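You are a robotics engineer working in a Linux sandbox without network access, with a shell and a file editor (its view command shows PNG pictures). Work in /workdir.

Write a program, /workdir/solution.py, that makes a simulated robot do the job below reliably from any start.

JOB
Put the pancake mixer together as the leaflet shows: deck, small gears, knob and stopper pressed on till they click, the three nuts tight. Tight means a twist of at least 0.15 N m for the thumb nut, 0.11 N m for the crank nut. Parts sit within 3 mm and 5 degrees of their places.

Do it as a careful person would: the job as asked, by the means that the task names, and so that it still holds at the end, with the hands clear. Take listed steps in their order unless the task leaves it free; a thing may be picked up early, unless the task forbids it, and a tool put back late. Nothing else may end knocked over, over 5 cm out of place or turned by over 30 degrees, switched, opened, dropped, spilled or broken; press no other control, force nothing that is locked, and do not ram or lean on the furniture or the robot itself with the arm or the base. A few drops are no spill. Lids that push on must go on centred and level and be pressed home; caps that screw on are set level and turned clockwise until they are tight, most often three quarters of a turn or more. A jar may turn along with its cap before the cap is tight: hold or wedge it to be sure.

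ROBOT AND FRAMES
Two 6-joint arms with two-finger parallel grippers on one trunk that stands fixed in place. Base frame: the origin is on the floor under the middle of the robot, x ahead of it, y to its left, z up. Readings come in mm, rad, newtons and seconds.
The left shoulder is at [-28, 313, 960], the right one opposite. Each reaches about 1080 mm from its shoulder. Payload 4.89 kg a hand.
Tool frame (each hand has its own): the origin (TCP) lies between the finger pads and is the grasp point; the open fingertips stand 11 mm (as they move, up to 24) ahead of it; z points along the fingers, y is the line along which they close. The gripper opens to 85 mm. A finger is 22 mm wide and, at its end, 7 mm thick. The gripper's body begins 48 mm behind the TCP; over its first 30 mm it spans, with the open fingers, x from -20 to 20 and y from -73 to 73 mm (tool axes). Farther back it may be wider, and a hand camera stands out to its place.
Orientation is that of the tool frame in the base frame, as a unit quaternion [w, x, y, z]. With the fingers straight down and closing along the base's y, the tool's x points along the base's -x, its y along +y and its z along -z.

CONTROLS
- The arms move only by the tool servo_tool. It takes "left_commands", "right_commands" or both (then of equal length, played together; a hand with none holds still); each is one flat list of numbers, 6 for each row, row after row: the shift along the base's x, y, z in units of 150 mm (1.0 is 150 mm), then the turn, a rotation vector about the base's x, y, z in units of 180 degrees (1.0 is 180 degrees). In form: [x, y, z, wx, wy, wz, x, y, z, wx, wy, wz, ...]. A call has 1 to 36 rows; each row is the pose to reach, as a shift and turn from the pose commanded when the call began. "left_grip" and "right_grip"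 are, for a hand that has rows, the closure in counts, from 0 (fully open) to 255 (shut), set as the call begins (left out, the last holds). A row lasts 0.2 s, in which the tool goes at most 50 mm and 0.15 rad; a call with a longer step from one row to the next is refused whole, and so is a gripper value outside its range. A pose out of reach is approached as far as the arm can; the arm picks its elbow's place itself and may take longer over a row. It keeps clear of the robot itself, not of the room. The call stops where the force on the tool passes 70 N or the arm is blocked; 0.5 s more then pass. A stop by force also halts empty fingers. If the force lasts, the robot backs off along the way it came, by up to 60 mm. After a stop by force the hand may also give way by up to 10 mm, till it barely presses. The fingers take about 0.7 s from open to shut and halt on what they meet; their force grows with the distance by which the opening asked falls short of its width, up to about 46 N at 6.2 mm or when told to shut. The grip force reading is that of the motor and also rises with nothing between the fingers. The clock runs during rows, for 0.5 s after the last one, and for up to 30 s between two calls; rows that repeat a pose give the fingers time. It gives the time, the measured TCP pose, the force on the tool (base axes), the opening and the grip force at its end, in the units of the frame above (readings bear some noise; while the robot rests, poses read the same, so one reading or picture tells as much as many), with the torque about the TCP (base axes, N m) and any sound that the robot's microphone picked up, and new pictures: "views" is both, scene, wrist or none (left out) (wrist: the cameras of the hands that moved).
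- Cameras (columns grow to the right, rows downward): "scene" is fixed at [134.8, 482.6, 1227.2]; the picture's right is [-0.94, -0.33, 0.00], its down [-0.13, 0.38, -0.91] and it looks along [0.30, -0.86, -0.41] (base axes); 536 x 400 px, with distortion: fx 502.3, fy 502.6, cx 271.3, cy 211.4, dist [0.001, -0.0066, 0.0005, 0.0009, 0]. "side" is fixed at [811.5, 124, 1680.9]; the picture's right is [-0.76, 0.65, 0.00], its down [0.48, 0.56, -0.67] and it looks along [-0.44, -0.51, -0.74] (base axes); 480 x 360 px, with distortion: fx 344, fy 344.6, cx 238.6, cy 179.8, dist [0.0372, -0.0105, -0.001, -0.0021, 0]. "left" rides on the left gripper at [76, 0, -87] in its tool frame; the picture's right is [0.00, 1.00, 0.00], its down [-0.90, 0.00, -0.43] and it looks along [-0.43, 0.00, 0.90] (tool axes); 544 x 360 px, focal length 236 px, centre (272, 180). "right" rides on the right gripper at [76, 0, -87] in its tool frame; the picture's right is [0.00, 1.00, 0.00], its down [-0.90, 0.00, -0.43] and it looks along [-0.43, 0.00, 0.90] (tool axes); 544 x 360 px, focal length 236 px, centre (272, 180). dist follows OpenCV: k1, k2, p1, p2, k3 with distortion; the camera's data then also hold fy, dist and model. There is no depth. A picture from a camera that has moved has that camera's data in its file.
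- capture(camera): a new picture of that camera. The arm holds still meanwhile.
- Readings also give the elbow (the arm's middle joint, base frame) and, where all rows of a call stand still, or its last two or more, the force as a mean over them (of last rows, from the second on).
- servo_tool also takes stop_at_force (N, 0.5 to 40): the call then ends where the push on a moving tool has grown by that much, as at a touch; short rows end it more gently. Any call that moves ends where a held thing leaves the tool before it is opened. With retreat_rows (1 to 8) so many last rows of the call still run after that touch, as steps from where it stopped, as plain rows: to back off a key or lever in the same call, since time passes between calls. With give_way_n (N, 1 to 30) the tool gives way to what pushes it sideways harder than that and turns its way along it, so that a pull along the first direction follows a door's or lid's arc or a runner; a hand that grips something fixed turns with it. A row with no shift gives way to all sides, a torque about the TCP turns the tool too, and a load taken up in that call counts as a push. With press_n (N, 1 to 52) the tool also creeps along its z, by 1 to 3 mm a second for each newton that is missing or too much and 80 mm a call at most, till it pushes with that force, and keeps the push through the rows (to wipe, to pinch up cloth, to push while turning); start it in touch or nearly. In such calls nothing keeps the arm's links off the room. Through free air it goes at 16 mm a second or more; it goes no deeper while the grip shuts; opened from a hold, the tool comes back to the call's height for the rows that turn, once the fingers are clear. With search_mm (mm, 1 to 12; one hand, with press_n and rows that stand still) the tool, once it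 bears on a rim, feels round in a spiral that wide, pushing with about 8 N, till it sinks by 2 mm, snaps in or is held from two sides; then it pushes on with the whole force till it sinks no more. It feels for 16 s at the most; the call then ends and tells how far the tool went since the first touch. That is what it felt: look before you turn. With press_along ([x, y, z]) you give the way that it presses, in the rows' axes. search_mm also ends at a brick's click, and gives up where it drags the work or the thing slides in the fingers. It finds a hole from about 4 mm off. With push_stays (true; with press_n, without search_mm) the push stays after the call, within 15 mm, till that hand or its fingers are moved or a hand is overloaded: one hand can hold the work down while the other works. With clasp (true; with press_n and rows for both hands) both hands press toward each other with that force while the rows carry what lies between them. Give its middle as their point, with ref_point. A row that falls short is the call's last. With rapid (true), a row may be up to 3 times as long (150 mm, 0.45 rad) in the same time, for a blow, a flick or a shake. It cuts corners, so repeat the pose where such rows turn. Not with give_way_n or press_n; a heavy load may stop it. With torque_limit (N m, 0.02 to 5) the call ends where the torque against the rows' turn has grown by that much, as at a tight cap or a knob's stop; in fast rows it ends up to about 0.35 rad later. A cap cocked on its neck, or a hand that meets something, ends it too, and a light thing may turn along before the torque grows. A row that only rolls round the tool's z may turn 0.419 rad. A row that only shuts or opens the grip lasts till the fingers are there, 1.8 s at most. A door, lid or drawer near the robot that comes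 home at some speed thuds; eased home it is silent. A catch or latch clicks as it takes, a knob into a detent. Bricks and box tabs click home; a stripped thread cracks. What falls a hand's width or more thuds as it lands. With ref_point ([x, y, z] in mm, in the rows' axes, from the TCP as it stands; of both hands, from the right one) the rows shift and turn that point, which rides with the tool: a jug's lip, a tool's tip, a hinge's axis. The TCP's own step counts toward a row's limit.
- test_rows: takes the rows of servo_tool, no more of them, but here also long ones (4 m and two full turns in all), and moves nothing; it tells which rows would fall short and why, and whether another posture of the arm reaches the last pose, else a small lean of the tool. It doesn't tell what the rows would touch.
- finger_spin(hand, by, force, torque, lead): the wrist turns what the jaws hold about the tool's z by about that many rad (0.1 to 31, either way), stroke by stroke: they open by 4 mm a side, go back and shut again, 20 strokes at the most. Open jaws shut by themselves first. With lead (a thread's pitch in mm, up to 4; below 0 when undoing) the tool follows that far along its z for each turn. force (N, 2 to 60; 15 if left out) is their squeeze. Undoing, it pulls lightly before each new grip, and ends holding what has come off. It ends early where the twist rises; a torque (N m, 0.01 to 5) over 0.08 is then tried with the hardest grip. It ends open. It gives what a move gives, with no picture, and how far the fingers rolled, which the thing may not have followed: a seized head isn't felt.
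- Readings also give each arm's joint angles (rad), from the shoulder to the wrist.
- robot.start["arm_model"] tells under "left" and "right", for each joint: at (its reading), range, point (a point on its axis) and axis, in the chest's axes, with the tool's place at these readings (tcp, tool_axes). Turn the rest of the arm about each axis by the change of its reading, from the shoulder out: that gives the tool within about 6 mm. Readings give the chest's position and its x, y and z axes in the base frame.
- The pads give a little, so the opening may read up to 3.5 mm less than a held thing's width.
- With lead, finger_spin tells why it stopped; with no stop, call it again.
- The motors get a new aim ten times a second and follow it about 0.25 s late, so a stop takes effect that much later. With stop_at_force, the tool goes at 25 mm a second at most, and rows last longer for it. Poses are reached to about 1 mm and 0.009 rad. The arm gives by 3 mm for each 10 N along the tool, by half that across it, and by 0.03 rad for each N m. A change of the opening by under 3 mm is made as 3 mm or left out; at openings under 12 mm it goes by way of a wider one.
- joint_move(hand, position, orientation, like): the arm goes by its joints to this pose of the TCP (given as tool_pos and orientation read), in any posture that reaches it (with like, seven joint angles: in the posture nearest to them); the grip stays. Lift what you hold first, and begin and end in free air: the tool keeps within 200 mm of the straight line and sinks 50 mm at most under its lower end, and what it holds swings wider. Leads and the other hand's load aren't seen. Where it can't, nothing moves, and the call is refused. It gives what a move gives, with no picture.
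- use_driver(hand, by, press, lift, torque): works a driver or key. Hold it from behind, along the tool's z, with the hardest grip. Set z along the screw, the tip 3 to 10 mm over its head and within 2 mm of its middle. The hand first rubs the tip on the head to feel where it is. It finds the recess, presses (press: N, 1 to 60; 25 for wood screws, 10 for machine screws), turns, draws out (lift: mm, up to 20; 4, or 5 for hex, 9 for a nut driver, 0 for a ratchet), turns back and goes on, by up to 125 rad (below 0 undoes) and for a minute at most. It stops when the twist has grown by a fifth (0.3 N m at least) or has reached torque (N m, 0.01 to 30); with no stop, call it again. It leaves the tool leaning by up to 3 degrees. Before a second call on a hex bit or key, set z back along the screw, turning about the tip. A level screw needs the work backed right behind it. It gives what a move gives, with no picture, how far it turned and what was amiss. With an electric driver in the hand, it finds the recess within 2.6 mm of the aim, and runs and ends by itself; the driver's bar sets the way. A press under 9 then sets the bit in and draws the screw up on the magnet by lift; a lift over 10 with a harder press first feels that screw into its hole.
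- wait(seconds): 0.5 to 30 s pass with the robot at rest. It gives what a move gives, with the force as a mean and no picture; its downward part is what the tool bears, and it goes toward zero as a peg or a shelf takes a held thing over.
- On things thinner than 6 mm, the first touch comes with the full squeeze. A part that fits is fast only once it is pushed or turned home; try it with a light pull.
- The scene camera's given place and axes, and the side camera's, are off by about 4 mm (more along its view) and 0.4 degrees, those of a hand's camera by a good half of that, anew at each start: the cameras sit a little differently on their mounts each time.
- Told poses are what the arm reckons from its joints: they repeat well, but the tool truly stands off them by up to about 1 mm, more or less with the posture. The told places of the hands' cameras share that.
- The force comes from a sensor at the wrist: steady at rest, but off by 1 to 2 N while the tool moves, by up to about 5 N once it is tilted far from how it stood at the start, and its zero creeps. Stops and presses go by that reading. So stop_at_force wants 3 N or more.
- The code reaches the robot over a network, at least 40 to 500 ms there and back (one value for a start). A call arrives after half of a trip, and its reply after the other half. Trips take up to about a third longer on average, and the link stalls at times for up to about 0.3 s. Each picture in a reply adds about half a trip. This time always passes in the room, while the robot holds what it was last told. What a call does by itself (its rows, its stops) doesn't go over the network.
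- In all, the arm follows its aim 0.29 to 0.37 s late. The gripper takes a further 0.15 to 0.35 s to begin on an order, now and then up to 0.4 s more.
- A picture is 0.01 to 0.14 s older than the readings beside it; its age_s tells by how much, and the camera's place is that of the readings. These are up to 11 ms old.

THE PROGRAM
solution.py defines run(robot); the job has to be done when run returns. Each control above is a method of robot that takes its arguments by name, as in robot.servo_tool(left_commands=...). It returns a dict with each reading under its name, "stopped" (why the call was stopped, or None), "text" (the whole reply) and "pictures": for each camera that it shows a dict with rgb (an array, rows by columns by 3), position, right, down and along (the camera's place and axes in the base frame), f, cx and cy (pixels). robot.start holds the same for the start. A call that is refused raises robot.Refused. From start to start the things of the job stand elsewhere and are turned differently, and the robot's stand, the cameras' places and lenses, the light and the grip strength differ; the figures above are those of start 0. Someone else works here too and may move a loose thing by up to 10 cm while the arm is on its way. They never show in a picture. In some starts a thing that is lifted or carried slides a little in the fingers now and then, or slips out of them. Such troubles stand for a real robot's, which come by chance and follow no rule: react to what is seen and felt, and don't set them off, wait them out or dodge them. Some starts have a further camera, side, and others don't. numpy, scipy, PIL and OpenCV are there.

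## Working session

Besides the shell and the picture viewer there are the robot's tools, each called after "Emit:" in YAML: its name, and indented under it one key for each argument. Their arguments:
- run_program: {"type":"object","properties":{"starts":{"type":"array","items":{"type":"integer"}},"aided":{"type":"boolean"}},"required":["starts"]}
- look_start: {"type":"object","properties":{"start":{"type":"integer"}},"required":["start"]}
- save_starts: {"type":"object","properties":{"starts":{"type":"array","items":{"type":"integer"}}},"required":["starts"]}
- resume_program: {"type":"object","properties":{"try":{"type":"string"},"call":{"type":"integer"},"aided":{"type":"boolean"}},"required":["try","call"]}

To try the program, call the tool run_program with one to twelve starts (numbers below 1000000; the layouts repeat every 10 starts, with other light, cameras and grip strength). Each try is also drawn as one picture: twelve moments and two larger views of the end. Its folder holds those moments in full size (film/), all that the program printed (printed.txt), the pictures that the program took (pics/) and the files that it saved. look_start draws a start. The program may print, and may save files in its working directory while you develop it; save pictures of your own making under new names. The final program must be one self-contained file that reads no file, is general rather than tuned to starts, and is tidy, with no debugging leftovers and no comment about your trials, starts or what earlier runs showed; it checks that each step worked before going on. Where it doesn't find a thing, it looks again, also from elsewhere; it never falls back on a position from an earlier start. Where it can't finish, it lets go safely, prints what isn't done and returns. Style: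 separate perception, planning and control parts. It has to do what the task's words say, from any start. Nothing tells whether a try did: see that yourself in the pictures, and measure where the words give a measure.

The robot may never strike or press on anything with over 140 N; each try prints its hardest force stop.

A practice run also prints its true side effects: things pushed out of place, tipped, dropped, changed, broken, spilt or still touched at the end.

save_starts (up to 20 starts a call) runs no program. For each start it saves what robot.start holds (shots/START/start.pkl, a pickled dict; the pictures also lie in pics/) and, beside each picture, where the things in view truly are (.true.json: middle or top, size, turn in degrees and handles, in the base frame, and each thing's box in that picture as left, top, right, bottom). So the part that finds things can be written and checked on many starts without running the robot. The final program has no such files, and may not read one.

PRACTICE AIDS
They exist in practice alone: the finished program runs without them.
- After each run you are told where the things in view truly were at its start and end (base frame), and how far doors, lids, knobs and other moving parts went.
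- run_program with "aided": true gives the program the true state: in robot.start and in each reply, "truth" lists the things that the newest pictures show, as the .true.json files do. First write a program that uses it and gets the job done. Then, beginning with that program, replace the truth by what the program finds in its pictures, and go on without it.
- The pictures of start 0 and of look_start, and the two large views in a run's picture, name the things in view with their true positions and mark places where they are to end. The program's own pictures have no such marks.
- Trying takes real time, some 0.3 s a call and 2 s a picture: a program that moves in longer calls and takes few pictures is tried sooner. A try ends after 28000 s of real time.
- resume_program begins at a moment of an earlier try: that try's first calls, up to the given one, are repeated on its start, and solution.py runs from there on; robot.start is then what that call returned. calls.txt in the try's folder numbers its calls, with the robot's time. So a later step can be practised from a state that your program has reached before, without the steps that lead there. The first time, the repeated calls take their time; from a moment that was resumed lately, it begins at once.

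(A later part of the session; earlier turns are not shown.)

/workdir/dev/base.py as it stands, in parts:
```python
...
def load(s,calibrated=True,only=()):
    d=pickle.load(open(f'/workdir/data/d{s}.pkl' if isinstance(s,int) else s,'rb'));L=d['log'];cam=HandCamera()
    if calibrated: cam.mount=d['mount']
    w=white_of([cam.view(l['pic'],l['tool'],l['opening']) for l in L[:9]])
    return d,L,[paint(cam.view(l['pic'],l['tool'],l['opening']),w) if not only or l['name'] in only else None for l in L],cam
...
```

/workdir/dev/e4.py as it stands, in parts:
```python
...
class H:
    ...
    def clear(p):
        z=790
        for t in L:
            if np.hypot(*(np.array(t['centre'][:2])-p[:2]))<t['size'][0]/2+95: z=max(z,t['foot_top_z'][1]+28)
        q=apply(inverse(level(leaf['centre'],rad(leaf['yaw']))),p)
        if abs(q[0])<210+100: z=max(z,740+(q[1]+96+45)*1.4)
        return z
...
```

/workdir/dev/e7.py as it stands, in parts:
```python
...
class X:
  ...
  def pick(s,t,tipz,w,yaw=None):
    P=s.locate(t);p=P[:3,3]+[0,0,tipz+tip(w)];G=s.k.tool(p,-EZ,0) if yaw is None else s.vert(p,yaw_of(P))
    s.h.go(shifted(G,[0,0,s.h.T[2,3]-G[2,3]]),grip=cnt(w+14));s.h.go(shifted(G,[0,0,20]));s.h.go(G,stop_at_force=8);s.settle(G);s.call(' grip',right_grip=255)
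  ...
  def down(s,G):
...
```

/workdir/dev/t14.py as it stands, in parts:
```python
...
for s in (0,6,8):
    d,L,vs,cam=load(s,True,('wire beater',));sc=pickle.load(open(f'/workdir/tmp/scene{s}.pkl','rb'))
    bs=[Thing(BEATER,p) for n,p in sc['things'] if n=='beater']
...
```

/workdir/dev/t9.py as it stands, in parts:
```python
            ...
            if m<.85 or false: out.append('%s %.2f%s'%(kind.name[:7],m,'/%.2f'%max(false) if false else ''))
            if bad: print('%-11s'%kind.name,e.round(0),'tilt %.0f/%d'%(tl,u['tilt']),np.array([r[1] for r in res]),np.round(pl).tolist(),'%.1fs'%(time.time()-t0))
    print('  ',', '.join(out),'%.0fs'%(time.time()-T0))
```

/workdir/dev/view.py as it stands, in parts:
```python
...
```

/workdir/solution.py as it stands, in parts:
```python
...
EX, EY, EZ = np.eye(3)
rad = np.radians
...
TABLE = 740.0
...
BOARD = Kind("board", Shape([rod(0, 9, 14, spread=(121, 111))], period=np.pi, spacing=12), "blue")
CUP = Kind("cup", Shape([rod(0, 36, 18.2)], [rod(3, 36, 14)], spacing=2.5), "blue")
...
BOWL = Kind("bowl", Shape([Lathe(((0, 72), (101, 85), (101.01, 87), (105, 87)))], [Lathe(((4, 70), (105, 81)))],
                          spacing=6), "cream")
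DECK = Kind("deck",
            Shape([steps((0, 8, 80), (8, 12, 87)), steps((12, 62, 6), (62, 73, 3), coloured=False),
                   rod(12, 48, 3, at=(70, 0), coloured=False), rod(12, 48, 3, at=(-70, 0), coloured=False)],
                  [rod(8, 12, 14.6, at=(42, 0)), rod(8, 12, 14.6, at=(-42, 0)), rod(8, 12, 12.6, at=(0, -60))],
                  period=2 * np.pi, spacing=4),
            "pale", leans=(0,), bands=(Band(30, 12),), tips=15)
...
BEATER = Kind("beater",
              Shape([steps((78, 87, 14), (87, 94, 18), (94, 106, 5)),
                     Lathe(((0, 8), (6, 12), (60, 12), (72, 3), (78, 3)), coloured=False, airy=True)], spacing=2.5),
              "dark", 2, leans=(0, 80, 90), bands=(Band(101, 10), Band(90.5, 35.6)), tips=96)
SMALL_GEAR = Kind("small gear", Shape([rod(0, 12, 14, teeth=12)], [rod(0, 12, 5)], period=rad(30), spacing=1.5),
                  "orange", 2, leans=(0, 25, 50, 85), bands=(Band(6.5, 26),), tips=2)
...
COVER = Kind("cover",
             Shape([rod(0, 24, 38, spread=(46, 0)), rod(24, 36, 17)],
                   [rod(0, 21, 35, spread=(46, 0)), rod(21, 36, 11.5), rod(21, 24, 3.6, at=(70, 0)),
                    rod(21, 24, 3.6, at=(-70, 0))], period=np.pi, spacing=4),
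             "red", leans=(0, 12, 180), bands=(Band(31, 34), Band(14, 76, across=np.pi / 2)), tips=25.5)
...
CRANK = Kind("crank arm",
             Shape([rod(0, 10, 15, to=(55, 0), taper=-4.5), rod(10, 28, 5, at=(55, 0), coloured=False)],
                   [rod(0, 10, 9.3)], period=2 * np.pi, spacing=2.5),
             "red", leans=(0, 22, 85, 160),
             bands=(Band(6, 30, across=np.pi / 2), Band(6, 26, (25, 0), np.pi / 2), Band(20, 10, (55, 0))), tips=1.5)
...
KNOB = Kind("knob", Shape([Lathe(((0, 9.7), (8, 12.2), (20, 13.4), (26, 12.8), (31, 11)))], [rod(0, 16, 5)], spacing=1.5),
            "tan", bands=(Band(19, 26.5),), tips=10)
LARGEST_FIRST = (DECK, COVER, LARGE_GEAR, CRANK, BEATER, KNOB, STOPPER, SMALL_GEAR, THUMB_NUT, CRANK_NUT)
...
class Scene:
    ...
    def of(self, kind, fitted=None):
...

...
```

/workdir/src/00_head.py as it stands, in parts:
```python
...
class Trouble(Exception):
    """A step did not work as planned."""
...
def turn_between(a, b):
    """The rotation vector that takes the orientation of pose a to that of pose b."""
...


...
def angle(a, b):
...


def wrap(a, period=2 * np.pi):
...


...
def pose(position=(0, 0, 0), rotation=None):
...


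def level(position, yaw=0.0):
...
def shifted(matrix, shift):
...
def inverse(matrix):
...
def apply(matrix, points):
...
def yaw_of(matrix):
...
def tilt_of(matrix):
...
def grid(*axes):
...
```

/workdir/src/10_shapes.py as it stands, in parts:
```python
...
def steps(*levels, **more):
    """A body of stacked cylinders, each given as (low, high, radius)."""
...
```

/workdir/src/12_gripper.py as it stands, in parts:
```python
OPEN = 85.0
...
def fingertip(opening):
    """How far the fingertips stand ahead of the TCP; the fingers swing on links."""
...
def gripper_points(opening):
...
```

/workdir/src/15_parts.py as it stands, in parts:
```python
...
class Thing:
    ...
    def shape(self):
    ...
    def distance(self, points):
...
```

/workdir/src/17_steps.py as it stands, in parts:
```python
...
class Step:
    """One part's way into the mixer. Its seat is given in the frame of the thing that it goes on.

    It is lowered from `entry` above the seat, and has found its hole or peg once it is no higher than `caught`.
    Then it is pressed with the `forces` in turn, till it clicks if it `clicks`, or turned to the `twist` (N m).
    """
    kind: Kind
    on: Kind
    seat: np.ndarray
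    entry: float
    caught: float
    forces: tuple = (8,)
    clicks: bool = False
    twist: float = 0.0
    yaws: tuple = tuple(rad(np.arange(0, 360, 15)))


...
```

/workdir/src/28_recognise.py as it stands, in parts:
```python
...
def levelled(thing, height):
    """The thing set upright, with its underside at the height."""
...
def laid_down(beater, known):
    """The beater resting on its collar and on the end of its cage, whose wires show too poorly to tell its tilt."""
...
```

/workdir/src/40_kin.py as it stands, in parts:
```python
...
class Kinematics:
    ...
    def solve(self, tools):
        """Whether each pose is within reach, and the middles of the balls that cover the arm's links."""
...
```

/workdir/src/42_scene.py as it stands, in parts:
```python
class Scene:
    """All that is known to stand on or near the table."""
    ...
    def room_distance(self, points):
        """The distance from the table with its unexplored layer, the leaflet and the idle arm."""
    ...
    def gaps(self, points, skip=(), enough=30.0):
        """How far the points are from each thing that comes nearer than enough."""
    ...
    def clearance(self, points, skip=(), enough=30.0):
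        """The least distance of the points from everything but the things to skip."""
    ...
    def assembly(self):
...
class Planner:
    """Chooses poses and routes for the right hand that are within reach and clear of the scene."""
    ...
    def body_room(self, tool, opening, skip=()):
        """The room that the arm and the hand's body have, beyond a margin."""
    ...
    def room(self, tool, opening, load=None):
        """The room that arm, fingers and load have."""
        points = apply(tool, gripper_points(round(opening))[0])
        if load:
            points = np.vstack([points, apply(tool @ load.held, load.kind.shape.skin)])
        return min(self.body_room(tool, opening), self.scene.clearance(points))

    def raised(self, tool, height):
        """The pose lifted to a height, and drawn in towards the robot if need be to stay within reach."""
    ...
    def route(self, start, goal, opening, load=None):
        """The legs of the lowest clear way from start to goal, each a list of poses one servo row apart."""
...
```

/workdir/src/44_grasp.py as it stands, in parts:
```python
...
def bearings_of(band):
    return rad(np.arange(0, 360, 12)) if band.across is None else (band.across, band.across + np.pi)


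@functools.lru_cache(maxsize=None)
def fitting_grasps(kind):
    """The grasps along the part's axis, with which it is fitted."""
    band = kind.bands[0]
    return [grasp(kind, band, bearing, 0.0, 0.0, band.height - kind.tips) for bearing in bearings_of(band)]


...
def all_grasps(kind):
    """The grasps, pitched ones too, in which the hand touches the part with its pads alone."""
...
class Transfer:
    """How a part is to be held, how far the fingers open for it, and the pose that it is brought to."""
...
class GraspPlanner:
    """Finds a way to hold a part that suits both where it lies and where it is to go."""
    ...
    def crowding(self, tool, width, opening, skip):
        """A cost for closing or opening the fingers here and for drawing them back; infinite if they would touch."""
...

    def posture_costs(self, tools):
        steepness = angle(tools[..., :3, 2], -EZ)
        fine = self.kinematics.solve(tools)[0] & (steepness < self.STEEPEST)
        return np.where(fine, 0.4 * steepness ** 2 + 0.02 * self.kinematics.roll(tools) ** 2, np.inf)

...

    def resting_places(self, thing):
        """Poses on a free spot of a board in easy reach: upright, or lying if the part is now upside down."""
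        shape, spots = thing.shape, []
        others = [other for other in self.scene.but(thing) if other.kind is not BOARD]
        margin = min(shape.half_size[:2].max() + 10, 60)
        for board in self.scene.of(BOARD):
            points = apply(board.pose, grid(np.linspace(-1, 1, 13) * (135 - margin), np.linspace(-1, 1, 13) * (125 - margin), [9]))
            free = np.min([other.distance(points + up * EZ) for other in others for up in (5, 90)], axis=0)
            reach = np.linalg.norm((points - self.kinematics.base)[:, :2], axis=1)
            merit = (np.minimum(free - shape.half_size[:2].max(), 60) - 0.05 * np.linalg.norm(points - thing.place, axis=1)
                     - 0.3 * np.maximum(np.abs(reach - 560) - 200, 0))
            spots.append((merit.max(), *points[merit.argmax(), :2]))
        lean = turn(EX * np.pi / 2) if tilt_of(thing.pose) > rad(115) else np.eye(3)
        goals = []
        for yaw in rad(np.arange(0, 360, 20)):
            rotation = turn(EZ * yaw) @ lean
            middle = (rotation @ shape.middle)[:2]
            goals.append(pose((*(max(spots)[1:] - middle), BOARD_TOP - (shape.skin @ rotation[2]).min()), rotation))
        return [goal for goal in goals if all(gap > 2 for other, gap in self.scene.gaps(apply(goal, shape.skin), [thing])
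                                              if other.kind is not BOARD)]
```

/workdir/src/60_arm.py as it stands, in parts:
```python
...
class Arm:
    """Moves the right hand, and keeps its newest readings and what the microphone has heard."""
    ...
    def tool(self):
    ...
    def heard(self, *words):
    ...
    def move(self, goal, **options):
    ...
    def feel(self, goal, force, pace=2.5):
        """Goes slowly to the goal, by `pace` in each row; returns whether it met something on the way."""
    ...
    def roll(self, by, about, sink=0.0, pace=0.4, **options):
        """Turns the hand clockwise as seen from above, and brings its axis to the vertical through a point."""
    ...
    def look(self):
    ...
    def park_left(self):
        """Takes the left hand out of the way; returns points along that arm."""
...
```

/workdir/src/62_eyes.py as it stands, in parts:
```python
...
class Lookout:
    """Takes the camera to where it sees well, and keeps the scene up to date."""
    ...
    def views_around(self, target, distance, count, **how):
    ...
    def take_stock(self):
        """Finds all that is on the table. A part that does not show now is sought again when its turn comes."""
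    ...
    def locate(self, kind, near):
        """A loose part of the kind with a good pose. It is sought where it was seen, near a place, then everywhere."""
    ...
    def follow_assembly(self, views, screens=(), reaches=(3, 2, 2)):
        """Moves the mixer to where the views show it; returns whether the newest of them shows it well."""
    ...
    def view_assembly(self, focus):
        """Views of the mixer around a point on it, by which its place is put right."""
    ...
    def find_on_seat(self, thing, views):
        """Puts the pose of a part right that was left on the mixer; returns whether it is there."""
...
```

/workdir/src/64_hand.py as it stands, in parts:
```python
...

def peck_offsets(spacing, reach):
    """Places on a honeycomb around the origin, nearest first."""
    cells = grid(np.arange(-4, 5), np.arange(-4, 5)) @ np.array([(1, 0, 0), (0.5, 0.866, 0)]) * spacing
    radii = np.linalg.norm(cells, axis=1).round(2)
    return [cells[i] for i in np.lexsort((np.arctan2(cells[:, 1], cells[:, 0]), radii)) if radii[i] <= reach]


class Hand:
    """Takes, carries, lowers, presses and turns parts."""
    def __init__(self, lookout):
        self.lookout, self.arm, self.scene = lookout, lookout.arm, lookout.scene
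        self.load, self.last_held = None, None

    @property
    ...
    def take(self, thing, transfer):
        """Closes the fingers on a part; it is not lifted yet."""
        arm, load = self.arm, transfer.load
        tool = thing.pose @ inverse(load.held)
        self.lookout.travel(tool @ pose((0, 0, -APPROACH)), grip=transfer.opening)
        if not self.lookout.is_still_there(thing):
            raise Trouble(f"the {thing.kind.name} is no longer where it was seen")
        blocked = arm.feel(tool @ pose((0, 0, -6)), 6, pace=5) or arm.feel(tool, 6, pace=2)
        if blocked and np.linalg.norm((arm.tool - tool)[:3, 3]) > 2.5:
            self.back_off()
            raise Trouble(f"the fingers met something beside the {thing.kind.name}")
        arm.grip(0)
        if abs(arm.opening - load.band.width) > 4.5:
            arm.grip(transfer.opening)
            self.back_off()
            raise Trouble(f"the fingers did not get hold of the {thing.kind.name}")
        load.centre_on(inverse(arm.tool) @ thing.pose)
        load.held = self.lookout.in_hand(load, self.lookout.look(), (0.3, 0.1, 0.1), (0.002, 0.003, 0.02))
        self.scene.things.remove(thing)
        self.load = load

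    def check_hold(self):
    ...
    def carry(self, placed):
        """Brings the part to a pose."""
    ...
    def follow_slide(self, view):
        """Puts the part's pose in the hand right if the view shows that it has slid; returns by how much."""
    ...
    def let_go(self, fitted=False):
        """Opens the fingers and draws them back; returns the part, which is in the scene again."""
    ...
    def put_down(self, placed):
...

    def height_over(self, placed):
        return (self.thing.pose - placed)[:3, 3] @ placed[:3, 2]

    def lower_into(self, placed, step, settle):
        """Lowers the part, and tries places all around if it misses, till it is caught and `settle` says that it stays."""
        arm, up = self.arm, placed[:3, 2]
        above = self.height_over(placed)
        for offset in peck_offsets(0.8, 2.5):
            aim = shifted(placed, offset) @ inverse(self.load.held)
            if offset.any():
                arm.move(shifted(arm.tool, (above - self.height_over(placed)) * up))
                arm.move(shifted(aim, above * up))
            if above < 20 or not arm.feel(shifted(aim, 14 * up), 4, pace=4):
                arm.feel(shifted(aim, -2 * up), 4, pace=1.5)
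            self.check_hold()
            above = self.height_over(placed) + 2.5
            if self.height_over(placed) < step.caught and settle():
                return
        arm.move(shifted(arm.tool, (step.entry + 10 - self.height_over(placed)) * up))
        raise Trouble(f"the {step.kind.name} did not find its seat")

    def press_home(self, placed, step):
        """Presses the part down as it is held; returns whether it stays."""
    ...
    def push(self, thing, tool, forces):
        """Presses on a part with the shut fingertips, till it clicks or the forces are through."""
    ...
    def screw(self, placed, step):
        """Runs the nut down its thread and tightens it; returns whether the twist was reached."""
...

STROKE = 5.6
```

```bash
cd /workdir && python3 - <<'EOF'
def sub(f,a,b,n=1):
    s=open(f).read(); assert a in s,(f,a); open(f,'w').write(s.replace(a,b,n))
f='src/64_hand.py'
sub(f,'''

STROKE = 5.6
''','')
sub(f,'''
def peck_offsets''','''STROKE = 5.6


def peck_offsets''')
sub(f,'''        self.load, self.last_held = None, None
''','''        self.load, self.taken_from, self.last_held = None, None, None
''')
sub(f,'''        self.scene.things.remove(thing)
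        self.load = load
''','''        self.scene.things.remove(thing)
        self.load, self.taken_from = load, thing.pose
''')
sub(f,'''            if offset.any():
                arm.move(shifted(arm.tool, (above - self.height_over(placed)) * up))
                arm.move(shifted(aim, above * up))
''','''            if offset.any():
                arm.move(shifted(arm.tool, (above - self.height_over(placed)) * up))
            arm.move(shifted(aim, above * up))
''')
sub(f,'''    def height_over(''','''    def put_back(self):
        """Frees the hand: the part goes back to where it was taken from, or else straight down."""
        with contextlib.suppress(Trouble):
            if self.load:
                self.put_down(self.taken_from)
        if self.load:
            self.arm.feel(shifted(self.arm.tool, (TABLE - self.arm.tool[2, 3]) * EZ), 3)
            self.let_go()

    def height_over(''')
EOF
cat > src/70_job.py <<'EOF'


# ======================================================================================
# The job
# ======================================================================================


class Job:
    """Works through the steps. `begun` holds the parts that are on the mixer, `secured` the steps that clicked or are tight."""
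    GOES = 10

    def __init__(self, robot):
        self.arm, self.scene = Arm(robot), Scene()
        self.planner = Planner(self.arm.kinematics, self.scene)
        self.grasps, self.lookout = GraspPlanner(self.planner), Lookout(self.arm, self.planner)
        self.hand = Hand(self.lookout)
        self.begun, self.secured, self.done = {}, set(), []

    def seat(self, step):
        return self.scene.of(step.on, True)[0].pose @ step.seat

    def goals(self, step):
        """The poses in which the part may sit. The deck is put on with its studs roughly along the row of boards."""
        goals = [self.seat(step) @ level((0, 0, 0), yaw) for yaw in step.yaws]
        if step.kind is DECK:
            goals = [goal for goal in goals if abs(wrap(yaw_of(goal) - yaw_of(self.scene.row), np.pi)) < rad(35)]
        return goals

    def view_seat(self, step):
        """Looks at the mixer where the part goes."""
        focus = apply(self.seat(step), (0, 0, min(step.kind.shape.core[2], step.entry + 4)))
        views = self.lookout.view_assembly(focus)
        if step.on is CRANK:
            self.lookout.find_on_seat(self.scene.of(CRANK, True)[0], views)
        return views

    def plan_fitting(self, thing, step):
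        """How to take the part straight to its seat, or None if it first has to be stood up within easy reach."""
        transfer = None
        if tilt_of(thing.pose) < rad(1) or step.kind in (DECK, COVER):
            transfer = self.grasps.transfer(thing, fitting_grasps(step.kind), self.goals(step))
        if transfer is None and step.kind is BEATER:
            transfer = self.grasps.transfer(thing, all_grasps(BEATER), [shifted(goal, 7 * EZ) for goal in self.goals(step)])
            if transfer:
                transfer.goal = shifted(transfer.goal, -7 * EZ)
        return transfer

    def stand_up(self, thing):
        goals = self.grasps.resting_places(thing)
        transfer = self.grasps.transfer(thing, all_grasps(thing.kind), goals) if goals else None
        if transfer is None:
            raise Trouble(f"there is no room to take hold of the {thing.kind.name}")
        self.hand.take(thing, transfer)
        self.hand.put_down(transfer.goal)

    def bring(self, thing, transfer, step):
        """Takes the part to just above its seat; returns the seat as it is seen from there."""
        hand, lookout = self.hand, self.lookout
        turned = inverse(self.seat(step)) @ transfer.goal
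        hand.take(thing, transfer)
        top = max(other.pose[2, 3] + other.shape.height for other in self.scene.assembly())
        heights, views = [top + 14 - self.seat(step)[2, 3], step.entry + 6], list(lookout.assembly_views)
        for index, height in enumerate(heights if heights[0] > heights[1] + 15 else [max(heights)]):
            hover = shifted(self.seat(step) @ turned, height * EZ)
            if index == 0:
                hand.carry(hover)
            else:
                self.arm.move(hover @ inverse(hand.load.held))
                hand.check_hold()
            views.append(lookout.look())
            if hand.follow_slide(views[-1]) > 4 and step.kind is not BEATER:
                raise Trouble(f"the {step.kind.name} has slid in the fingers")
            if not lookout.follow_assembly(views, [hand.thing]):
                lookout.assembly_views = []
                raise Trouble("the mixer is no longer where it was seen")
        return self.seat(step) @ turned

    def fix(self, placed, step):
        """Lowers the held part into its seat, presses or screws it home, and lets go."""
        hand, arm = self.hand, self.arm
        square = angle(hand.load.held[:3, 2], -EZ) < rad(10)
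        arm.sounds.clear()
        self.lookout.assembly_views = []
        hand.lower_into(placed, step, lambda: bool(step.twist) or not square or hand.press_home(placed, step))
        if step.twist and hand.screw(placed, step) or arm.heard("snap", "click"):
            self.secured.add(step)
        height = max(hand.height_over(placed), 0)
        self.begun[step] = hand.let_go(fitted=True)
        self.begun[step].pose = shifted(placed, height * EZ)

    def finish(self, step):
        """Has another go at a part that is on its seat but not home."""
        thing, seat = self.begun[step], self.seat(step)
        if step.clicks and (thing.pose - seat)[2, 3] < step.caught:
            self.arm.sounds.clear()
            self.lookout.assembly_views = []
            self.hand.push(thing, self.grasps.pushing_pose(thing), (25, 38, 52))
            if self.arm.heard("snap", "click") or (thing.pose - seat)[2, 3] < 0.8:
                self.secured.add(step)
            return
        transfer = self.grasps.transfer(thing, fitting_grasps(step.kind), [])
        if transfer is None:
            raise Trouble(f"there is no room to take hold of the {step.kind.name} again")
        self.hand.take(thing, transfer)
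        del self.begun[step]
        self.fix(min(self.goals(step), key=lambda goal: np.linalg.norm(turn_between(goal, thing.pose))), step)

    def check(self, step):
        """Looks at the part on the mixer; returns whether it is home. One that is off its seat counts as loose again."""
        thing = self.begun[step]
        views = self.lookout.views_around(thing.place, 220, 3) if step.kind is DECK else self.view_seat(step)
        there = self.lookout.find_on_seat(thing, views)
        off = inverse(self.seat(step)) @ thing.pose
        aside, height = np.hypot(*off[:2, 3]), off[2, 3]
        askew = min(abs(wrap(yaw_of(off) - yaw)) for yaw in step.yaws) if len(step.yaws) < 3 else 0.0
        if not there or aside > 5 or tilt_of(off) > rad(15):
            thing.fitted = False
            del self.begun[step]
            self.secured.discard(step)
            return False
        if step.clicks or step.twist:
            home = step in self.secured and height < 2.5
        else:
            home = height < 2.2 and tilt_of(off) < rad(8 if step.kind is CRANK else 4.5) and askew < rad(3.5)
        if home and step.kind is DECK:
            thing.pose = levelled(thing, self.seat(step)[2, 3]).pose
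            self.scene.of(BOWL)[0].pose[:2, 3] = thing.pose[:2, 3]
            self.lookout.assembly_views = views
        return home

    def advance(self, step):
        """One go at a step; returns whether it is done."""
        if step in self.begun:
            self.finish(step)
            return self.check(step)
        if not self.lookout.assembly_views or step.on is CRANK:
            self.view_seat(step)
        near = self.seat(step)[:3, 3] if self.hand.last_held is None else self.hand.last_held
        thing = self.lookout.locate(step.kind, near)
        transfer = self.plan_fitting(thing, step)
        if transfer is None:
            self.stand_up(thing)
            return False
        self.fix(self.bring(thing, transfer, step), step)
        return self.check(step)

    def do(self, step):
        for _ in range(self.GOES):
            try:
                if self.advance(step):
                    self.done.append(step)
                    print(f"The {step.kind.name} is in place.")
                    return
            except Trouble as trouble:
                print(f"Trying again: {trouble}.")
                self.hand.put_back()
        raise Trouble(f"the {step.kind.name} could not be fitted")

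    def run(self):
        try:
            self.scene.idle_arm = self.arm.park_left()
            self.lookout.take_stock()
            for step in STEPS:
                self.do(step)
            print("The mixer is put together.")
        except Trouble as trouble:
            print(f"Giving up: {trouble}. Not done:", ", ".join(step.kind.name for step in STEPS if step not in self.done))
        with contextlib.suppress(Trouble):
            self.arm.move(self.planner.raised(self.arm.tool, TABLE + 300))


def run(robot):
    Job(robot).run()
EOF
python3 - <<'EOF'
def sub(f,a,b,n=1):
    s=open(f).read(); assert a in s,(f,a); open(f,'w').write(s.replace(a,b,n))
sub('/workdir/src/44_grasp.py','''    def resting_places(''','''    def pushing_pose(self, thing):
        """Where the shut fingertips bear on the top of a part; the deck is pushed on its post."""
        place = apply(thing.pose, (0, 0, thing.shape.height + fingertip(0)))
        tools = [self.kinematics.tool(place, -EZ, roll) for roll in np.arange(-2.4, 2.5, 0.3)]
        return min(tools, key=lambda tool: self.crowding(tool, 0, 0, [thing]) + self.posture_costs(tool))

    def resting_places(''')
EOF
cat > dev/t15.py <<'EOF'
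from base import *
KINDS={k.name:k for k in (BOARD,CUP,BOWL)+LARGEST_FIRST}
class R:
    class Refused(Exception): pass
for s in map(int,sys.argv[1:]):
    sc=pickle.load(open(f'/workdir/tmp/scene{s}.pkl','rb'));r=R();r.start=sc['start'];j=Job(r);S=j.scene;S.unexplored=0
    S.things=[Thing(KINDS[n],p,n=='bowl') for n,p in sc['things']];S.row=sc['row'];S.leaflet=sc['leaflet'];k=j.arm.kinematics
    for t in S.of(BEATER):
        if tilt_of(t.pose)>1: t.pose=laid_down(t,S.things).pose
    def show(tag,t,tr,t0):
        L=tr.load;pick=t.pose@inverse(L.held);put=tr.goal@inverse(L.held);p=apply(L.held,L.pinched)
        c=[j.grasps.crowding(pick,L.band.width,tr.opening,[t]),j.grasps.crowding(put,L.band.width,L.band.width+8,[t])]
        if tag!='fit' or max(c)>.9 or time.time()-t0>3 or angle(L.held[:3,2],-EZ)>.1 or tr.opening-L.band.width<10:
            print(s,tag,t.kind.name,'tilt %.0f'%np.degrees(tilt_of(t.pose)),'band',t.kind.bands.index(L.band),'pitch %.0f off %.0f depth %.1f'%(np.degrees(angle(L.held[:3,2],-EZ)),p[0],fingertip(L.band.width)-p[2]),'open+%.0f'%(tr.opening-L.band.width),'steep %.0f %.0f'%tuple(np.degrees([angle(x[:3,2],-EZ) for x in (pick,put)])),'crowd',np.array(c),'%.1fs'%(time.time()-t0))
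        S.things.remove(t)
        try: j.planner.route(pick,shifted(put,(14 if tag!='fit' else max(step.entry+6,924-tr.goal[2,3] if step.kind is not DECK else 22))*EZ),L.band.width,L)
        except Trouble as e: print('   ROUTE',t.kind.name,e)
        S.things.append(t)
    for step in STEPS:
        t=S.of(step.kind,False)[0];t0=time.time();tr=j.plan_fitting(t,step)
        if tr is None:
            g=j.grasps.resting_places(t);tr=j.grasps.transfer(t,all_grasps(t.kind),g) if g else None
            if tr is None: print(s,'NO GRASP',t.kind.name,len(g),len(all_grasps(t.kind)));t.pose=j.seat(step);t.fitted=True;continue
            show('stand',t,tr,t0);t.pose=tr.goal;t0=time.time();tr=j.plan_fitting(t,step)
            if tr is None: print(s,'NO FIT',t.kind.name);t.pose=j.seat(step);t.fitted=True;continue
        show('fit',t,tr,t0);t.pose=tr.goal;t.fitted=True
EOF
cd dev && export OMP_NUM_THREADS=1; (timeout 550 python3 t15.py 0 1 2 3 4 > ../tmp/a.txt 2>&1 &  timeout 550 python3 t15.py 5 6 7 8 9 > ../tmp/b.txt 2>&1; wait); cat ../tmp/a.txt ../tmp/b.txt
```

```text
0 NO GRASP beater 18 16800
0 fit large gear tilt 0 band 0 pitch 0 off 0 depth 8.0 open+14 steep 0 0 crowd [0.   0.28] 3.7s
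0 fit thumb nut tilt 0 band 0 pitch 0 off 0 depth 5.5 open+14 steep 0 0 crowd [0.   0.28] 3.6s
0 fit thumb nut tilt 0 band 0 pitch 0 off 0 depth 5.5 open+14 steep 0 0 crowd [0.   0.28] 3.6s
0 stand crank arm tilt 12 band 0 pitch 0 off 0 depth 3.0 open+14 steep 12 0 crowd [0. 0.] 6.1s
0 fit crank arm tilt 0 band 0 pitch 0 off 0 depth 4.5 open+14 steep 0 0 crowd [0.54 1.14] 0.0s
0 fit crank nut tilt 0 band 0 pitch 0 off 0 depth 5.5 open+14 steep 0 0 crowd [0.  0.3] 3.5s
1 fit stopper tilt 0 band 0 pitch 0 off 0 depth 5.5 open+14 steep 0 0 crowd [0.   0.38] 3.1s
   ROUTE beater there is no clear way for the arm
1 stand large gear tilt 0 band 0 pitch 0 off 4 depth 7.0 open+14 steep 0 0 crowd [0. 0.] 0.7s
1 fit large gear tilt 0 band 0 pitch 0 off 0 depth 8.0 open+14 steep 0 0 crowd [0.   0.28] 3.7s
1 stand crank arm tilt 0 band 0 pitch 0 off 0 depth 3.0 open+14 steep 0 0 crowd [0. 0.] 1.2s
1 NO FIT crank arm
1 stand crank nut tilt 14 band 0 pitch 0 off 0 depth 7.0 open+14 steep 14 0 crowd [0. 0.] 1.1s
1 NO GRASP knob 18 18000
2 fit beater tilt 86 band 1 pitch 60 off 7 depth 7.0 open+14 steep 26 60 crowd [ 0. inf] 8.1s
2 NO GRASP beater 18 16800
2 NO GRASP small gear 18 1860
2 stand large gear tilt 29 band 0 pitch 30 off -4 depth 7.0 open+14 steep 1 30 crowd [0. 0.] 0.1s
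2 stand crank arm tilt 23 band 2 pitch 0 off 0 depth 7.0 open+14 steep 23 0 crowd [0. 0.] 1.3s
2 fit crank arm tilt 0 band 0 pitch 0 off 0 depth 4.5 open+14 steep 0 0 crowd [0.53 1.14] 0.0s
2 fit crank nut tilt 0 band 0 pitch 0 off 0 depth 5.5 open+8 steep 0 0 crowd [0.49 0.3 ] 0.7s
3 NO GRASP beater 18 16800
   ROUTE beater there is no clear way for the arm
3 fit large gear tilt 0 band 0 pitch 0 off 0 depth 8.0 open+14 steep 0 0 crowd [0.   0.28] 3.3s
3 fit thumb nut tilt 0 band 0 pitch 0 off 0 depth 5.5 open+14 steep 0 0 crowd [0.   0.28] 3.8s
3 fit thumb nut tilt 0 band 0 pitch 0 off 0 depth 5.5 open+14 steep 0 0 crowd [0.   0.28] 3.7s
3 stand crank arm tilt 12 band 0 pitch 0 off 0 depth 3.0 open+14 steep 12 0 crowd [0. 0.] 3.4s
3 fit crank arm tilt 0 band 0 pitch 0 off 0 depth 4.5 open+14 steep 0 0 crowd [0.55 1.14] 0.0s
3 fit crank nut tilt 0 band 0 pitch 0 off 0 depth 5.5 open+14 steep 0 0 crowd [0.  0.3] 3.5s
3 NO GRASP knob 18 18000
4 fit stopper tilt 0 band 0 pitch 0 off 0 depth 5.5 open+14 steep 0 0 crowd [0.   0.38] 3.3s
4 stand small gear tilt 36 band 0 pitch 45 off -7 depth 3.0 open+14 steep 10 45 crowd [0.  0.5] 2.7s
4 fit large gear tilt 0 band 0 pitch 0 off 0 depth 8.0 open+14 steep 0 0 crowd [0.   0.28] 3.7s
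4 fit thumb nut tilt 0 band 0 pitch 0 off 0 depth 5.5 open+14 steep 0 0 crowd [0.   0.28] 3.6s
4 NO GRASP thumb nut 18 18000
4 fit crank arm tilt 0 band 0 pitch 0 off 0 depth 4.5 open+14 steep 0 0 crowd [0.53 1.14] 0.1s
4 stand crank nut tilt 31 band 0 pitch 0 off 0 depth 7.0 open+14 steep 31 0 crowd [0. 0.] 0.4s
4 fit crank nut tilt 0 band 0 pitch 0 off 0 depth 5.5 open+14 steep 0 0 crowd [0.  0.3] 3.4s
4 NO GRASP knob 18 18000
5 stand stopper tilt 48 band 0 pitch 0 off 0 depth 7.0 open+14 steep 48 0 crowd [0. 0.] 1.3s
5 fit stopper tilt 0 band 0 pitch 0 off 0 depth 5.5 open+14 steep 0 0 crowd [0.   0.38] 3.1s
5 NO GRASP beater 18 16800
5 stand small gear tilt 37 band 0 pitch 45 off -7 depth 3.0 open+14 steep 8 45 crowd [0.   0.48] 2.3s
5 stand large gear tilt 20 band 0 pitch 0 off 0 depth 7.0 open+14 steep 20 0 crowd [0. 0.] 0.7s
5 fit large gear tilt 0 band 0 pitch 0 off 0 depth 8.0 open+14 steep 0 0 crowd [0.   0.28] 3.7s
5 fit thumb nut tilt 0 band 0 pitch 0 off 0 depth 5.5 open+14 steep 0 0 crowd [0.   0.28] 3.7s
5 fit thumb nut tilt 0 band 0 pitch 0 off 0 depth 5.5 open+14 steep 0 0 crowd [0.   0.28] 3.6s
5 fit crank arm tilt 0 band 0 pitch 0 off 0 depth 4.5 open+14 steep 0 0 crowd [0.51 1.14] 0.1s
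5 stand crank nut tilt 17 band 0 pitch 0 off 0 depth 7.0 open+14 steep 17 0 crowd [0.05 0.  ] 1.6s
5 fit crank nut tilt 0 band 0 pitch 0 off 0 depth 5.5 open+14 steep 0 0 crowd [0.  0.3] 3.7s
6 fit stopper tilt 0 band 0 pitch 0 off 0 depth 5.5 open+14 steep 0 0 crowd [0.   0.38] 3.4s
6 NO GRASP beater 18 16800
6 NO GRASP small gear 18 1860
6 stand small gear tilt 47 band 0 pitch 45 off 7 depth 3.0 open+14 steep 4 45 crowd [0.   0.49] 3.4s
6 fit large gear tilt 0 band 0 pitch 0 off 0 depth 8.0 open+14 steep 0 0 crowd [0.   0.28] 3.7s
6 stand thumb nut tilt 18 band 0 pitch 15 off 7 depth 7.0 open+14 steep 3 15 crowd [0.   0.11] 9.3s
6 fit crank arm tilt 0 band 0 pitch 0 off 0 depth 4.5 open+14 steep 0 0 crowd [0.51 1.14] 0.0s
6 stand crank nut tilt 31 band 0 pitch 0 off 0 depth 7.0 open+14 steep 31 0 crowd [0. 0.] 0.5s
7 stand small gear tilt 36 band 0 pitch 45 off -7 depth 3.0 open+14 steep 11 45 crowd [0.49 0.5 ] 1.0s
7 fit crank arm tilt 0 band 0 pitch 0 off 0 depth 4.5 open+14 steep 0 0 crowd [0.56 1.14] 0.0s
7 stand crank nut tilt 36 band 0 pitch 0 off 0 depth 7.0 open+14 steep 36 0 crowd [0. 0.] 0.8s
8 stand stopper tilt 36 band 0 pitch 15 off 4 depth 4.5 open+14 steep 26 15 crowd [0. 0.] 6.6s
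   ROUTE beater there is no clear way for the arm
8 fit large gear tilt 0 band 0 pitch 0 off 0 depth 8.0 open+14 steep 0 0 crowd [0.   0.28] 3.8s
8 fit thumb nut tilt 0 band 0 pitch 0 off 0 depth 5.5 open+14 steep 0 0 crowd [0.   0.28] 3.7s
8 fit thumb nut tilt 0 band 0 pitch 0 off 0 depth 5.5 open+14 steep 0 0 crowd [0.   0.28] 3.7s
8 fit crank arm tilt 0 band 0 pitch 0 off 0 depth 4.5 open+14 steep 0 0 crowd [0.51 1.14] 0.1s
8 fit crank nut tilt 0 band 0 pitch 0 off 0 depth 5.5 open+14 steep 0 0 crowd [0.  0.3] 3.4s
9 fit stopper tilt 0 band 0 pitch 0 off 0 depth 5.5 open+14 steep 0 0 crowd [0.   0.38] 3.2s
9 fit beater tilt 0 band 0 pitch 15 off 4 depth 4.5 open+14 steep 15 15 crowd [0. 0.] 10.9s
9 stand small gear tilt 34 band 0 pitch 45 off -7 depth 3.0 open+14 steep 11 45 crowd [0.   0.49] 2.6s
9 stand large gear tilt 20 band 0 pitch 15 off 0 depth 7.0 open+14 steep 6 15 crowd [0. 0.] 0.1s
9 fit large gear tilt 0 band 0 pitch 0 off 0 depth 8.0 open+14 steep 0 0 crowd [0.   0.28] 3.4s
9 fit thumb nut tilt 0 band 0 pitch 0 off 0 depth 5.5 open+14 steep 0 0 crowd [0.   0.28] 3.4s
9 stand thumb nut tilt 0 band 0 pitch 0 off -7 depth 7.0 open+14 steep 0 0 crowd [0.05 0.  ] 2.1s
9 fit thumb nut tilt 0 band 0 pitch 0 off 0 depth 5.5 open+14 steep 0 0 crowd [0.   0.28] 3.5s
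9 stand crank arm tilt 0 band 2 pitch 30 off 7 depth 7.0 open+14 steep 30 30 crowd [0. 0.] 1.5s
9 fit crank arm tilt 0 band 0 pitch 0 off 0 depth 4.5 open+14 steep 0 0 crowd [0.54 1.14] 0.1s
9 stand crank nut tilt 0 band 0 pitch 15 off 0 depth 4.5 open+14 steep 15 15 crowd [0. 0.] 4.1s
9 fit crank nut tilt 0 band 0 pitch 0 off 0 depth 5.5 open+14 steep 0 0 crowd [0.  0.3] 3.2s
```

```bash
cd /workdir && python3 - <<'EOF'
def sub(f,a,b,n=1):
    s=open(f).read(); assert a in s,(f,a); open(f,'w').write(s.replace(a,b,n))
f='src/44_grasp.py'
s=open(f).read()
a=s.index('    def posture_costs(');b=s.index('    def pushing_pose(')
s=s[:a]+'''    def posture_costs(self, tools, tips):
        """A cost for each pose; infinite if it is out of reach or the corners of the fingertips are in the table."""
        steepness = angle(tools[..., :3, 2], -EZ)
        corners = tips @ np.swapaxes(tools[..., :3, :3], -1, -2) + tools[..., None, :3, 3]
        above = np.min([corners[..., 2] - TABLE] + [board.distance(corners) for board in self.scene.of(BOARD)], axis=(0, -1))
        fine = self.kinematics.solve(tools)[0] & (steepness < self.STEEPEST) & (above > 0.3)
        return np.where(fine, 0.4 * steepness ** 2 + 0.02 * self.kinematics.roll(tools) ** 2, np.inf)

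    def transfer(self, thing, loads, goals):
        """The best of the grasps with the best of the goals, or None. Without goals the part stays where it is."""
        grips = np.array([inverse(load.held) for load in loads])
        tips = np.array([tip_corners(load.band.width) for load in loads])
        costs = self.posture_costs(thing.pose @ grips, tips) + [load.cost for load in loads]
        usable = np.flatnonzero(np.isfinite(costs))
        if not len(usable):
            return None
        at_goals = np.column_stack([self.posture_costs(goal @ grips[usable], tips[usable]) for goal in goals] or [0 * usable])
        known = {}

        def crowding(tool, width, opening):
            key = (tuple(np.round(tool[:3].ravel(), 2)), width, opening)
            if key not in known:
                known[key] = self.crowding(tool, width, opening, [thing])
            return known[key]

        best, least = None, np.inf
        for row in np.argsort(costs[usable] + at_goals.min(1)):
            index, width = usable[row], loads[usable[row]].band.width
            if costs[index] + at_goals[row].min() >= least or best and len(known) > 1500:
                break
            for opening, extra in ((min(width + 14, OPEN), 0.0), (width + 8, 0.5)):
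                if costs[index] + at_goals[row].min() + extra >= least:
                    break
                cost = costs[index] + extra + crowding(thing.pose @ grips[index], width, opening)
                for column in np.argsort(at_goals[row]):
                    total = cost + at_goals[row, column]
                    if total < least and goals:
                        total += crowding(goals[column] @ grips[index], width, width + 8)
                    if total < least:
                        best, least = Transfer(replace(loads[index]), opening, goals[column] if goals else thing.pose), total
        return best

'''+s[b:]
s=s.replace("self.posture_costs(tool))","self.posture_costs(tool, tip_corners(0)))").replace("np.arange(0, 360, 12)","np.arange(0, 360, 15)").replace("rad(np.arange(0, 360, 20))","rad(np.arange(0, 360, 15))")
open(f,'w').write(s)
open('src/12_gripper.py','a').write('''

@functools.lru_cache(maxsize=None)
def tip_corners(opening):
    return grid((-11, 11), (-opening / 2 - 7, opening / 2 + 7), [fingertip(opening)])
''')
sub('dev/t15.py',"if tag!='fit' or max(c)>.9 or time.time()-t0>3 or","if tag!='fit' and (max(c)>.3 or angle(L.held[:3,2],-EZ)>.6 or time.time()-t0>6) or max(c)>1.2 or time.time()-t0>6 or tag=='fit' and")
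sub('dev/t15.py',"except Trouble as e: print('   ROUTE',t.kind.name,e)","""except Trouble as e:
            g=shifted(put,max(step.entry+6,924-tr.goal[2,3])*EZ);print('   ROUTE',t.kind.name,pick[:3,3],g[:3,3],k.roll(pick),k.roll(g),[(j.planner.room(shifted(x,h*EZ),L.band.width,L).round(1)) for x in (pick,g) for h in (0,20,60,150)])""")
sub('dev/t15.py',"print(s,'NO FIT',t.kind.name)","print(s,'NO FIT',t.kind.name,t.pose[:3,3],j.seat(step)[:3,3])")
sub('src/42_scene.py',"return min(self.body_room(tool, opening), self.scene.clearance(points))","return min(self.body_room(tool, opening), self.scene.clearance(points))")
sub('dev/t15.py',"(j.planner.room(shifted(x,h*EZ),L.band.width,L).round(1))","round(float(j.planner.room(shifted(x,h*EZ),L.band.width,L)),1)")
EOF
cd dev && export OMP_NUM_THREADS=1; (timeout 550 python3 t15.py 0 1 2 3 4 > ../tmp/a.txt 2>&1 &  timeout 550 python3 t15.py 5 6 7 8 9 > ../tmp/b.txt 2>&1; wait); cat ../tmp/a.txt ../tmp/b.txt
```

```text
0 NO GRASP beater 24 13440
   ROUTE beater [ 529.24 -794.57  869.22] [ 487.17 -502.68 1044.49] -0.1134433873427592 -1.0281840937158193 [-6.9, -10.9, 23.7, 30.0, 30.0, 30.0, 30.0, 30.0]
1 NO FIT crank arm [ 449.57 -882.29  748.7 ] [ 466.18 -539.06  887.22]
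1 NO GRASP knob 24 14400
2 fit beater tilt 86 band 1 pitch 60 off 7 depth 4.5 open+14 steep 27 60 crowd [ 0. inf] 4.0s
2 NO GRASP beater 24 13440
2 NO GRASP small gear 24 1488
2 fit crank nut tilt 0 band 0 pitch 0 off 0 depth 5.5 open+8 steep 0 0 crowd [0.49 0.3 ] 0.4s
3 NO GRASP beater 24 13440
   ROUTE beater [ 578.74 -620.1   869.22] [ 555.91 -406.35 1044.49] -0.08827568291380893 0.2774641262981548 [-6.4, -10.4, 23.7, 30.0, 30.0, 30.0, 30.0, 30.0]
3 NO GRASP knob 24 14400
4 stand small gear tilt 36 band 0 pitch 45 off -7 depth 3.0 open+14 steep 13 45 crowd [0.  0.5] 0.7s
4 stand thumb nut tilt 51 band 0 pitch 60 off -7 depth 3.0 open+8 steep 26 60 crowd [0.79 0.  ] 2.8s
4 NO GRASP knob 24 14400
5 NO GRASP beater 24 13440
5 stand small gear tilt 37 band 0 pitch 45 off -7 depth 3.0 open+14 steep 8 45 crowd [0.   0.48] 0.6s
6 NO GRASP beater 24 13440
6 NO GRASP small gear 24 1488
6 stand small gear tilt 47 band 0 pitch 45 off 7 depth 3.0 open+14 steep 4 45 crowd [0.   0.49] 0.7s
7 stand small gear tilt 36 band 0 pitch 45 off -7 depth 3.0 open+14 steep 14 45 crowd [1.08 0.5 ] 0.3s
   ROUTE beater [ 599.24 -692.79  869.22] [ 505.51 -521.23 1044.49] 0.09374632508328211 0.0025662273845548163 [-6.7, -10.7, 23.8, 30.0, 30.0, 30.0, 30.0, 30.0]
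9 fit beater tilt 0 band 0 pitch 15 off 4 depth 4.5 open+14 steep 15 15 crowd [0. 0.] 1.7s
9 stand small gear tilt 34 band 0 pitch 45 off -7 depth 3.0 open+14 steep 11 45 crowd [0.   0.49] 0.5s
```

```bash
cd /workdir && cat > dev/t16.py <<'EOF'
from base import *
KINDS={k.name:k for k in (BOARD,CUP,BOWL)+LARGEST_FIRST}
class R: pass
for s,kind in ((1,KNOB),(3,KNOB),(2,SMALL_GEAR),(0,BEATER),(1,CRANK)):
    sc=pickle.load(open(f'/workdir/tmp/scene{s}.pkl','rb'));r=R();r.start=sc['start'];j=Job(r);S=j.scene;S.unexplored=0
    S.things=[Thing(KINDS[n],p,n=='bowl') for n,p in sc['things']];S.row=sc['row'];S.leaflet=sc['leaflet'];k=j.arm.kinematics
    t=max(S.of(kind),key=lambda t:tilt_of(t.pose));b=min(S.of(BOARD),key=lambda b:b.distance(t.place))
    print(s,kind.name,np.degrees(tilt_of(t.pose)),'in board',apply(inverse(b.pose),t.place),b.pose[:3,:3].T@t.pose[:3,2],'leaflet',apply(inverse(S.leaflet),t.place),S.leaflet[:3,:3].T@t.pose[:3,2],[(o.kind.name,round(g)) for o,g in S.gaps(apply(t.pose,t.shape.skin),[t],40)])
    loads=all_grasps(kind);grips=np.array([inverse(l.held) for l in loads]);tips=np.array([tip_corners(l.band.width) for l in loads])
    c=j.grasps.posture_costs(t.pose@grips,tips);ok=np.flatnonzero(np.isfinite(c));p=np.array([np.degrees(angle(loads[i].held[:3,2],-EZ)) for i in ok]).round()
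    print('  usable by pitch',dict(zip(*np.unique(p,return_counts=True))))
    for i in [i for i,q in zip(ok,p) if q<61][::max(1,int((p<61).sum()/5))]:
        T=t.pose@grips[i];w=loads[i].band.width;pts=apply(T,gripper_points(round(w+8))[0])
        print('    ',np.degrees(angle(T[:3,2],-EZ)).round(),j.planner.body_room(T,w+8,[t]),S.room_distance(pts).min().round(1),[(o.kind.name,round(g,1)) for o,g in S.gaps(pts,[t],8)])
EOF
cd dev; python3 t16.py
```

```text
1 knob 78.24994378211528 in board [ -86.03 -150.02   12.39] [-0.09 -0.98  0.2 ] leaflet [370.37 -36.02  12.37] [0.04 0.98 0.2 ] [('board', 10), ('crank nut', 24)]
  usable by pitch {np.float64(30.0): np.int64(22), np.float64(45.0): np.int64(38), np.float64(60.0): np.int64(66), np.float64(75.0): np.int64(100), np.float64(90.0): np.int64(76), np.float64(105.0): np.int64(44), np.float64(120.0): np.int64(34), np.float64(135.0): np.int64(38)}
     25.0 -34.965726382653926 0.6 [('crank nut', np.float64(12.6))]
     18.0 -25.51113895466076 7.0 [('crank nut', np.float64(6.1))]
     35.0 -57.518225838472745 0.9 [('crank nut', np.float64(10.5))]
     35.0 -57.96620466660215 0.5 [('crank nut', np.float64(15.3))]
     21.0 -39.681331368024274 1.6 [('crank nut', np.float64(14.4))]
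     18.0 -26.610119771702088 1.8 [('board', np.float64(7.1)), ('crank nut', np.float64(5.7))]
3 knob 79.58324223398289 in board [  -0.74 -145.46   12.89] [-0.12 -0.98  0.18] leaflet [281.45 -56.93  12.87] [0.1  0.98 0.18] [('board', 5), ('cup', 25)]
  usable by pitch {np.float64(30.0): np.int64(36), np.float64(45.0): np.int64(42), np.float64(60.0): np.int64(66), np.float64(75.0): np.int64(104), np.float64(90.0): np.int64(88), np.float64(105.0): np.int64(56), np.float64(120.0): np.int64(40), np.float64(135.0): np.int64(42)}
     25.0 -18.714501552389613 1.0 []
     23.0 -3.275641813499128 1.2 [('board', np.float64(3.6))]
     50.0 -96.59266746038156 2.8 []
     50.0 -91.2673917062948 8.1 []
     20.0 -14.824260685993949 6.8 []
     23.0 -5.702397454831598 3.5 [('board', np.float64(4.7))]
2 small gear 89.81916591623825 in board [ 57.82 136.36  11.57] [ 0.01 -1.    0.  ] leaflet [-353.86 -380.73   11.56] [-0.06  1.    0.  ] [('board', 5)]
  usable by pitch {np.float64(45.0): np.int64(2), np.float64(90.0): np.int64(16), np.float64(135.0): np.int64(2)}
     45.0 11.191000025819335 4.3 [('board', np.float64(2.4))]
     45.0 -9.929075841978488 4.3 [('board', np.float64(2.4))]
0 beater 82.59877356200872 in board [   9.1  -225.51   18.75] [ 0.16 -0.98  0.13] leaflet [255.24  70.67  18.73] [-0.19  0.97  0.13] [('board', 9), ('cup', 31)]
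  usable by pitch {np.float64(30.0): np.int64(94), np.float64(45.0): np.int64(122), np.float64(60.0): np.int64(148), np.float64(75.0): np.int64(220), np.float64(90.0): np.int64(230), np.float64(105.0): np.int64(116), np.float64(120.0): np.int64(98), np.float64(135.0): np.int64(84)}
     56.0 -133.14073835264543 -32.3 []
     24.0 -81.60456948580904 -27.2 []
     39.0 -102.74717661053182 -26.5 []
     53.0 -132.23525235916077 -21.1 []
     43.0 -130.29958587901103 -36.0 []
     29.0 -116.95164904163846 -7.4 []
1 crank arm 2.1683161397194114e-05 in board [-123.    -71.14   14.72] [0. 0. 1.] leaflet [ 410.89 -113.14   14.69] [-0.  0.  1.] [('board', 0), ('knob', 60)]
  usable by pitch {np.float64(0.0): np.int64(365), np.float64(15.0): np.int64(497), np.float64(30.0): np.int64(274), np.float64(45.0): np.int64(209), np.float64(60.0): np.int64(130)}
     60.0 -48.75555377649022 10.1 [('board', np.float64(1.2))]
     30.0 36 25.2 []
     0.0 36 26.8 []
     0.0 36 26.8 []
     30.0 36 21.7 []
```

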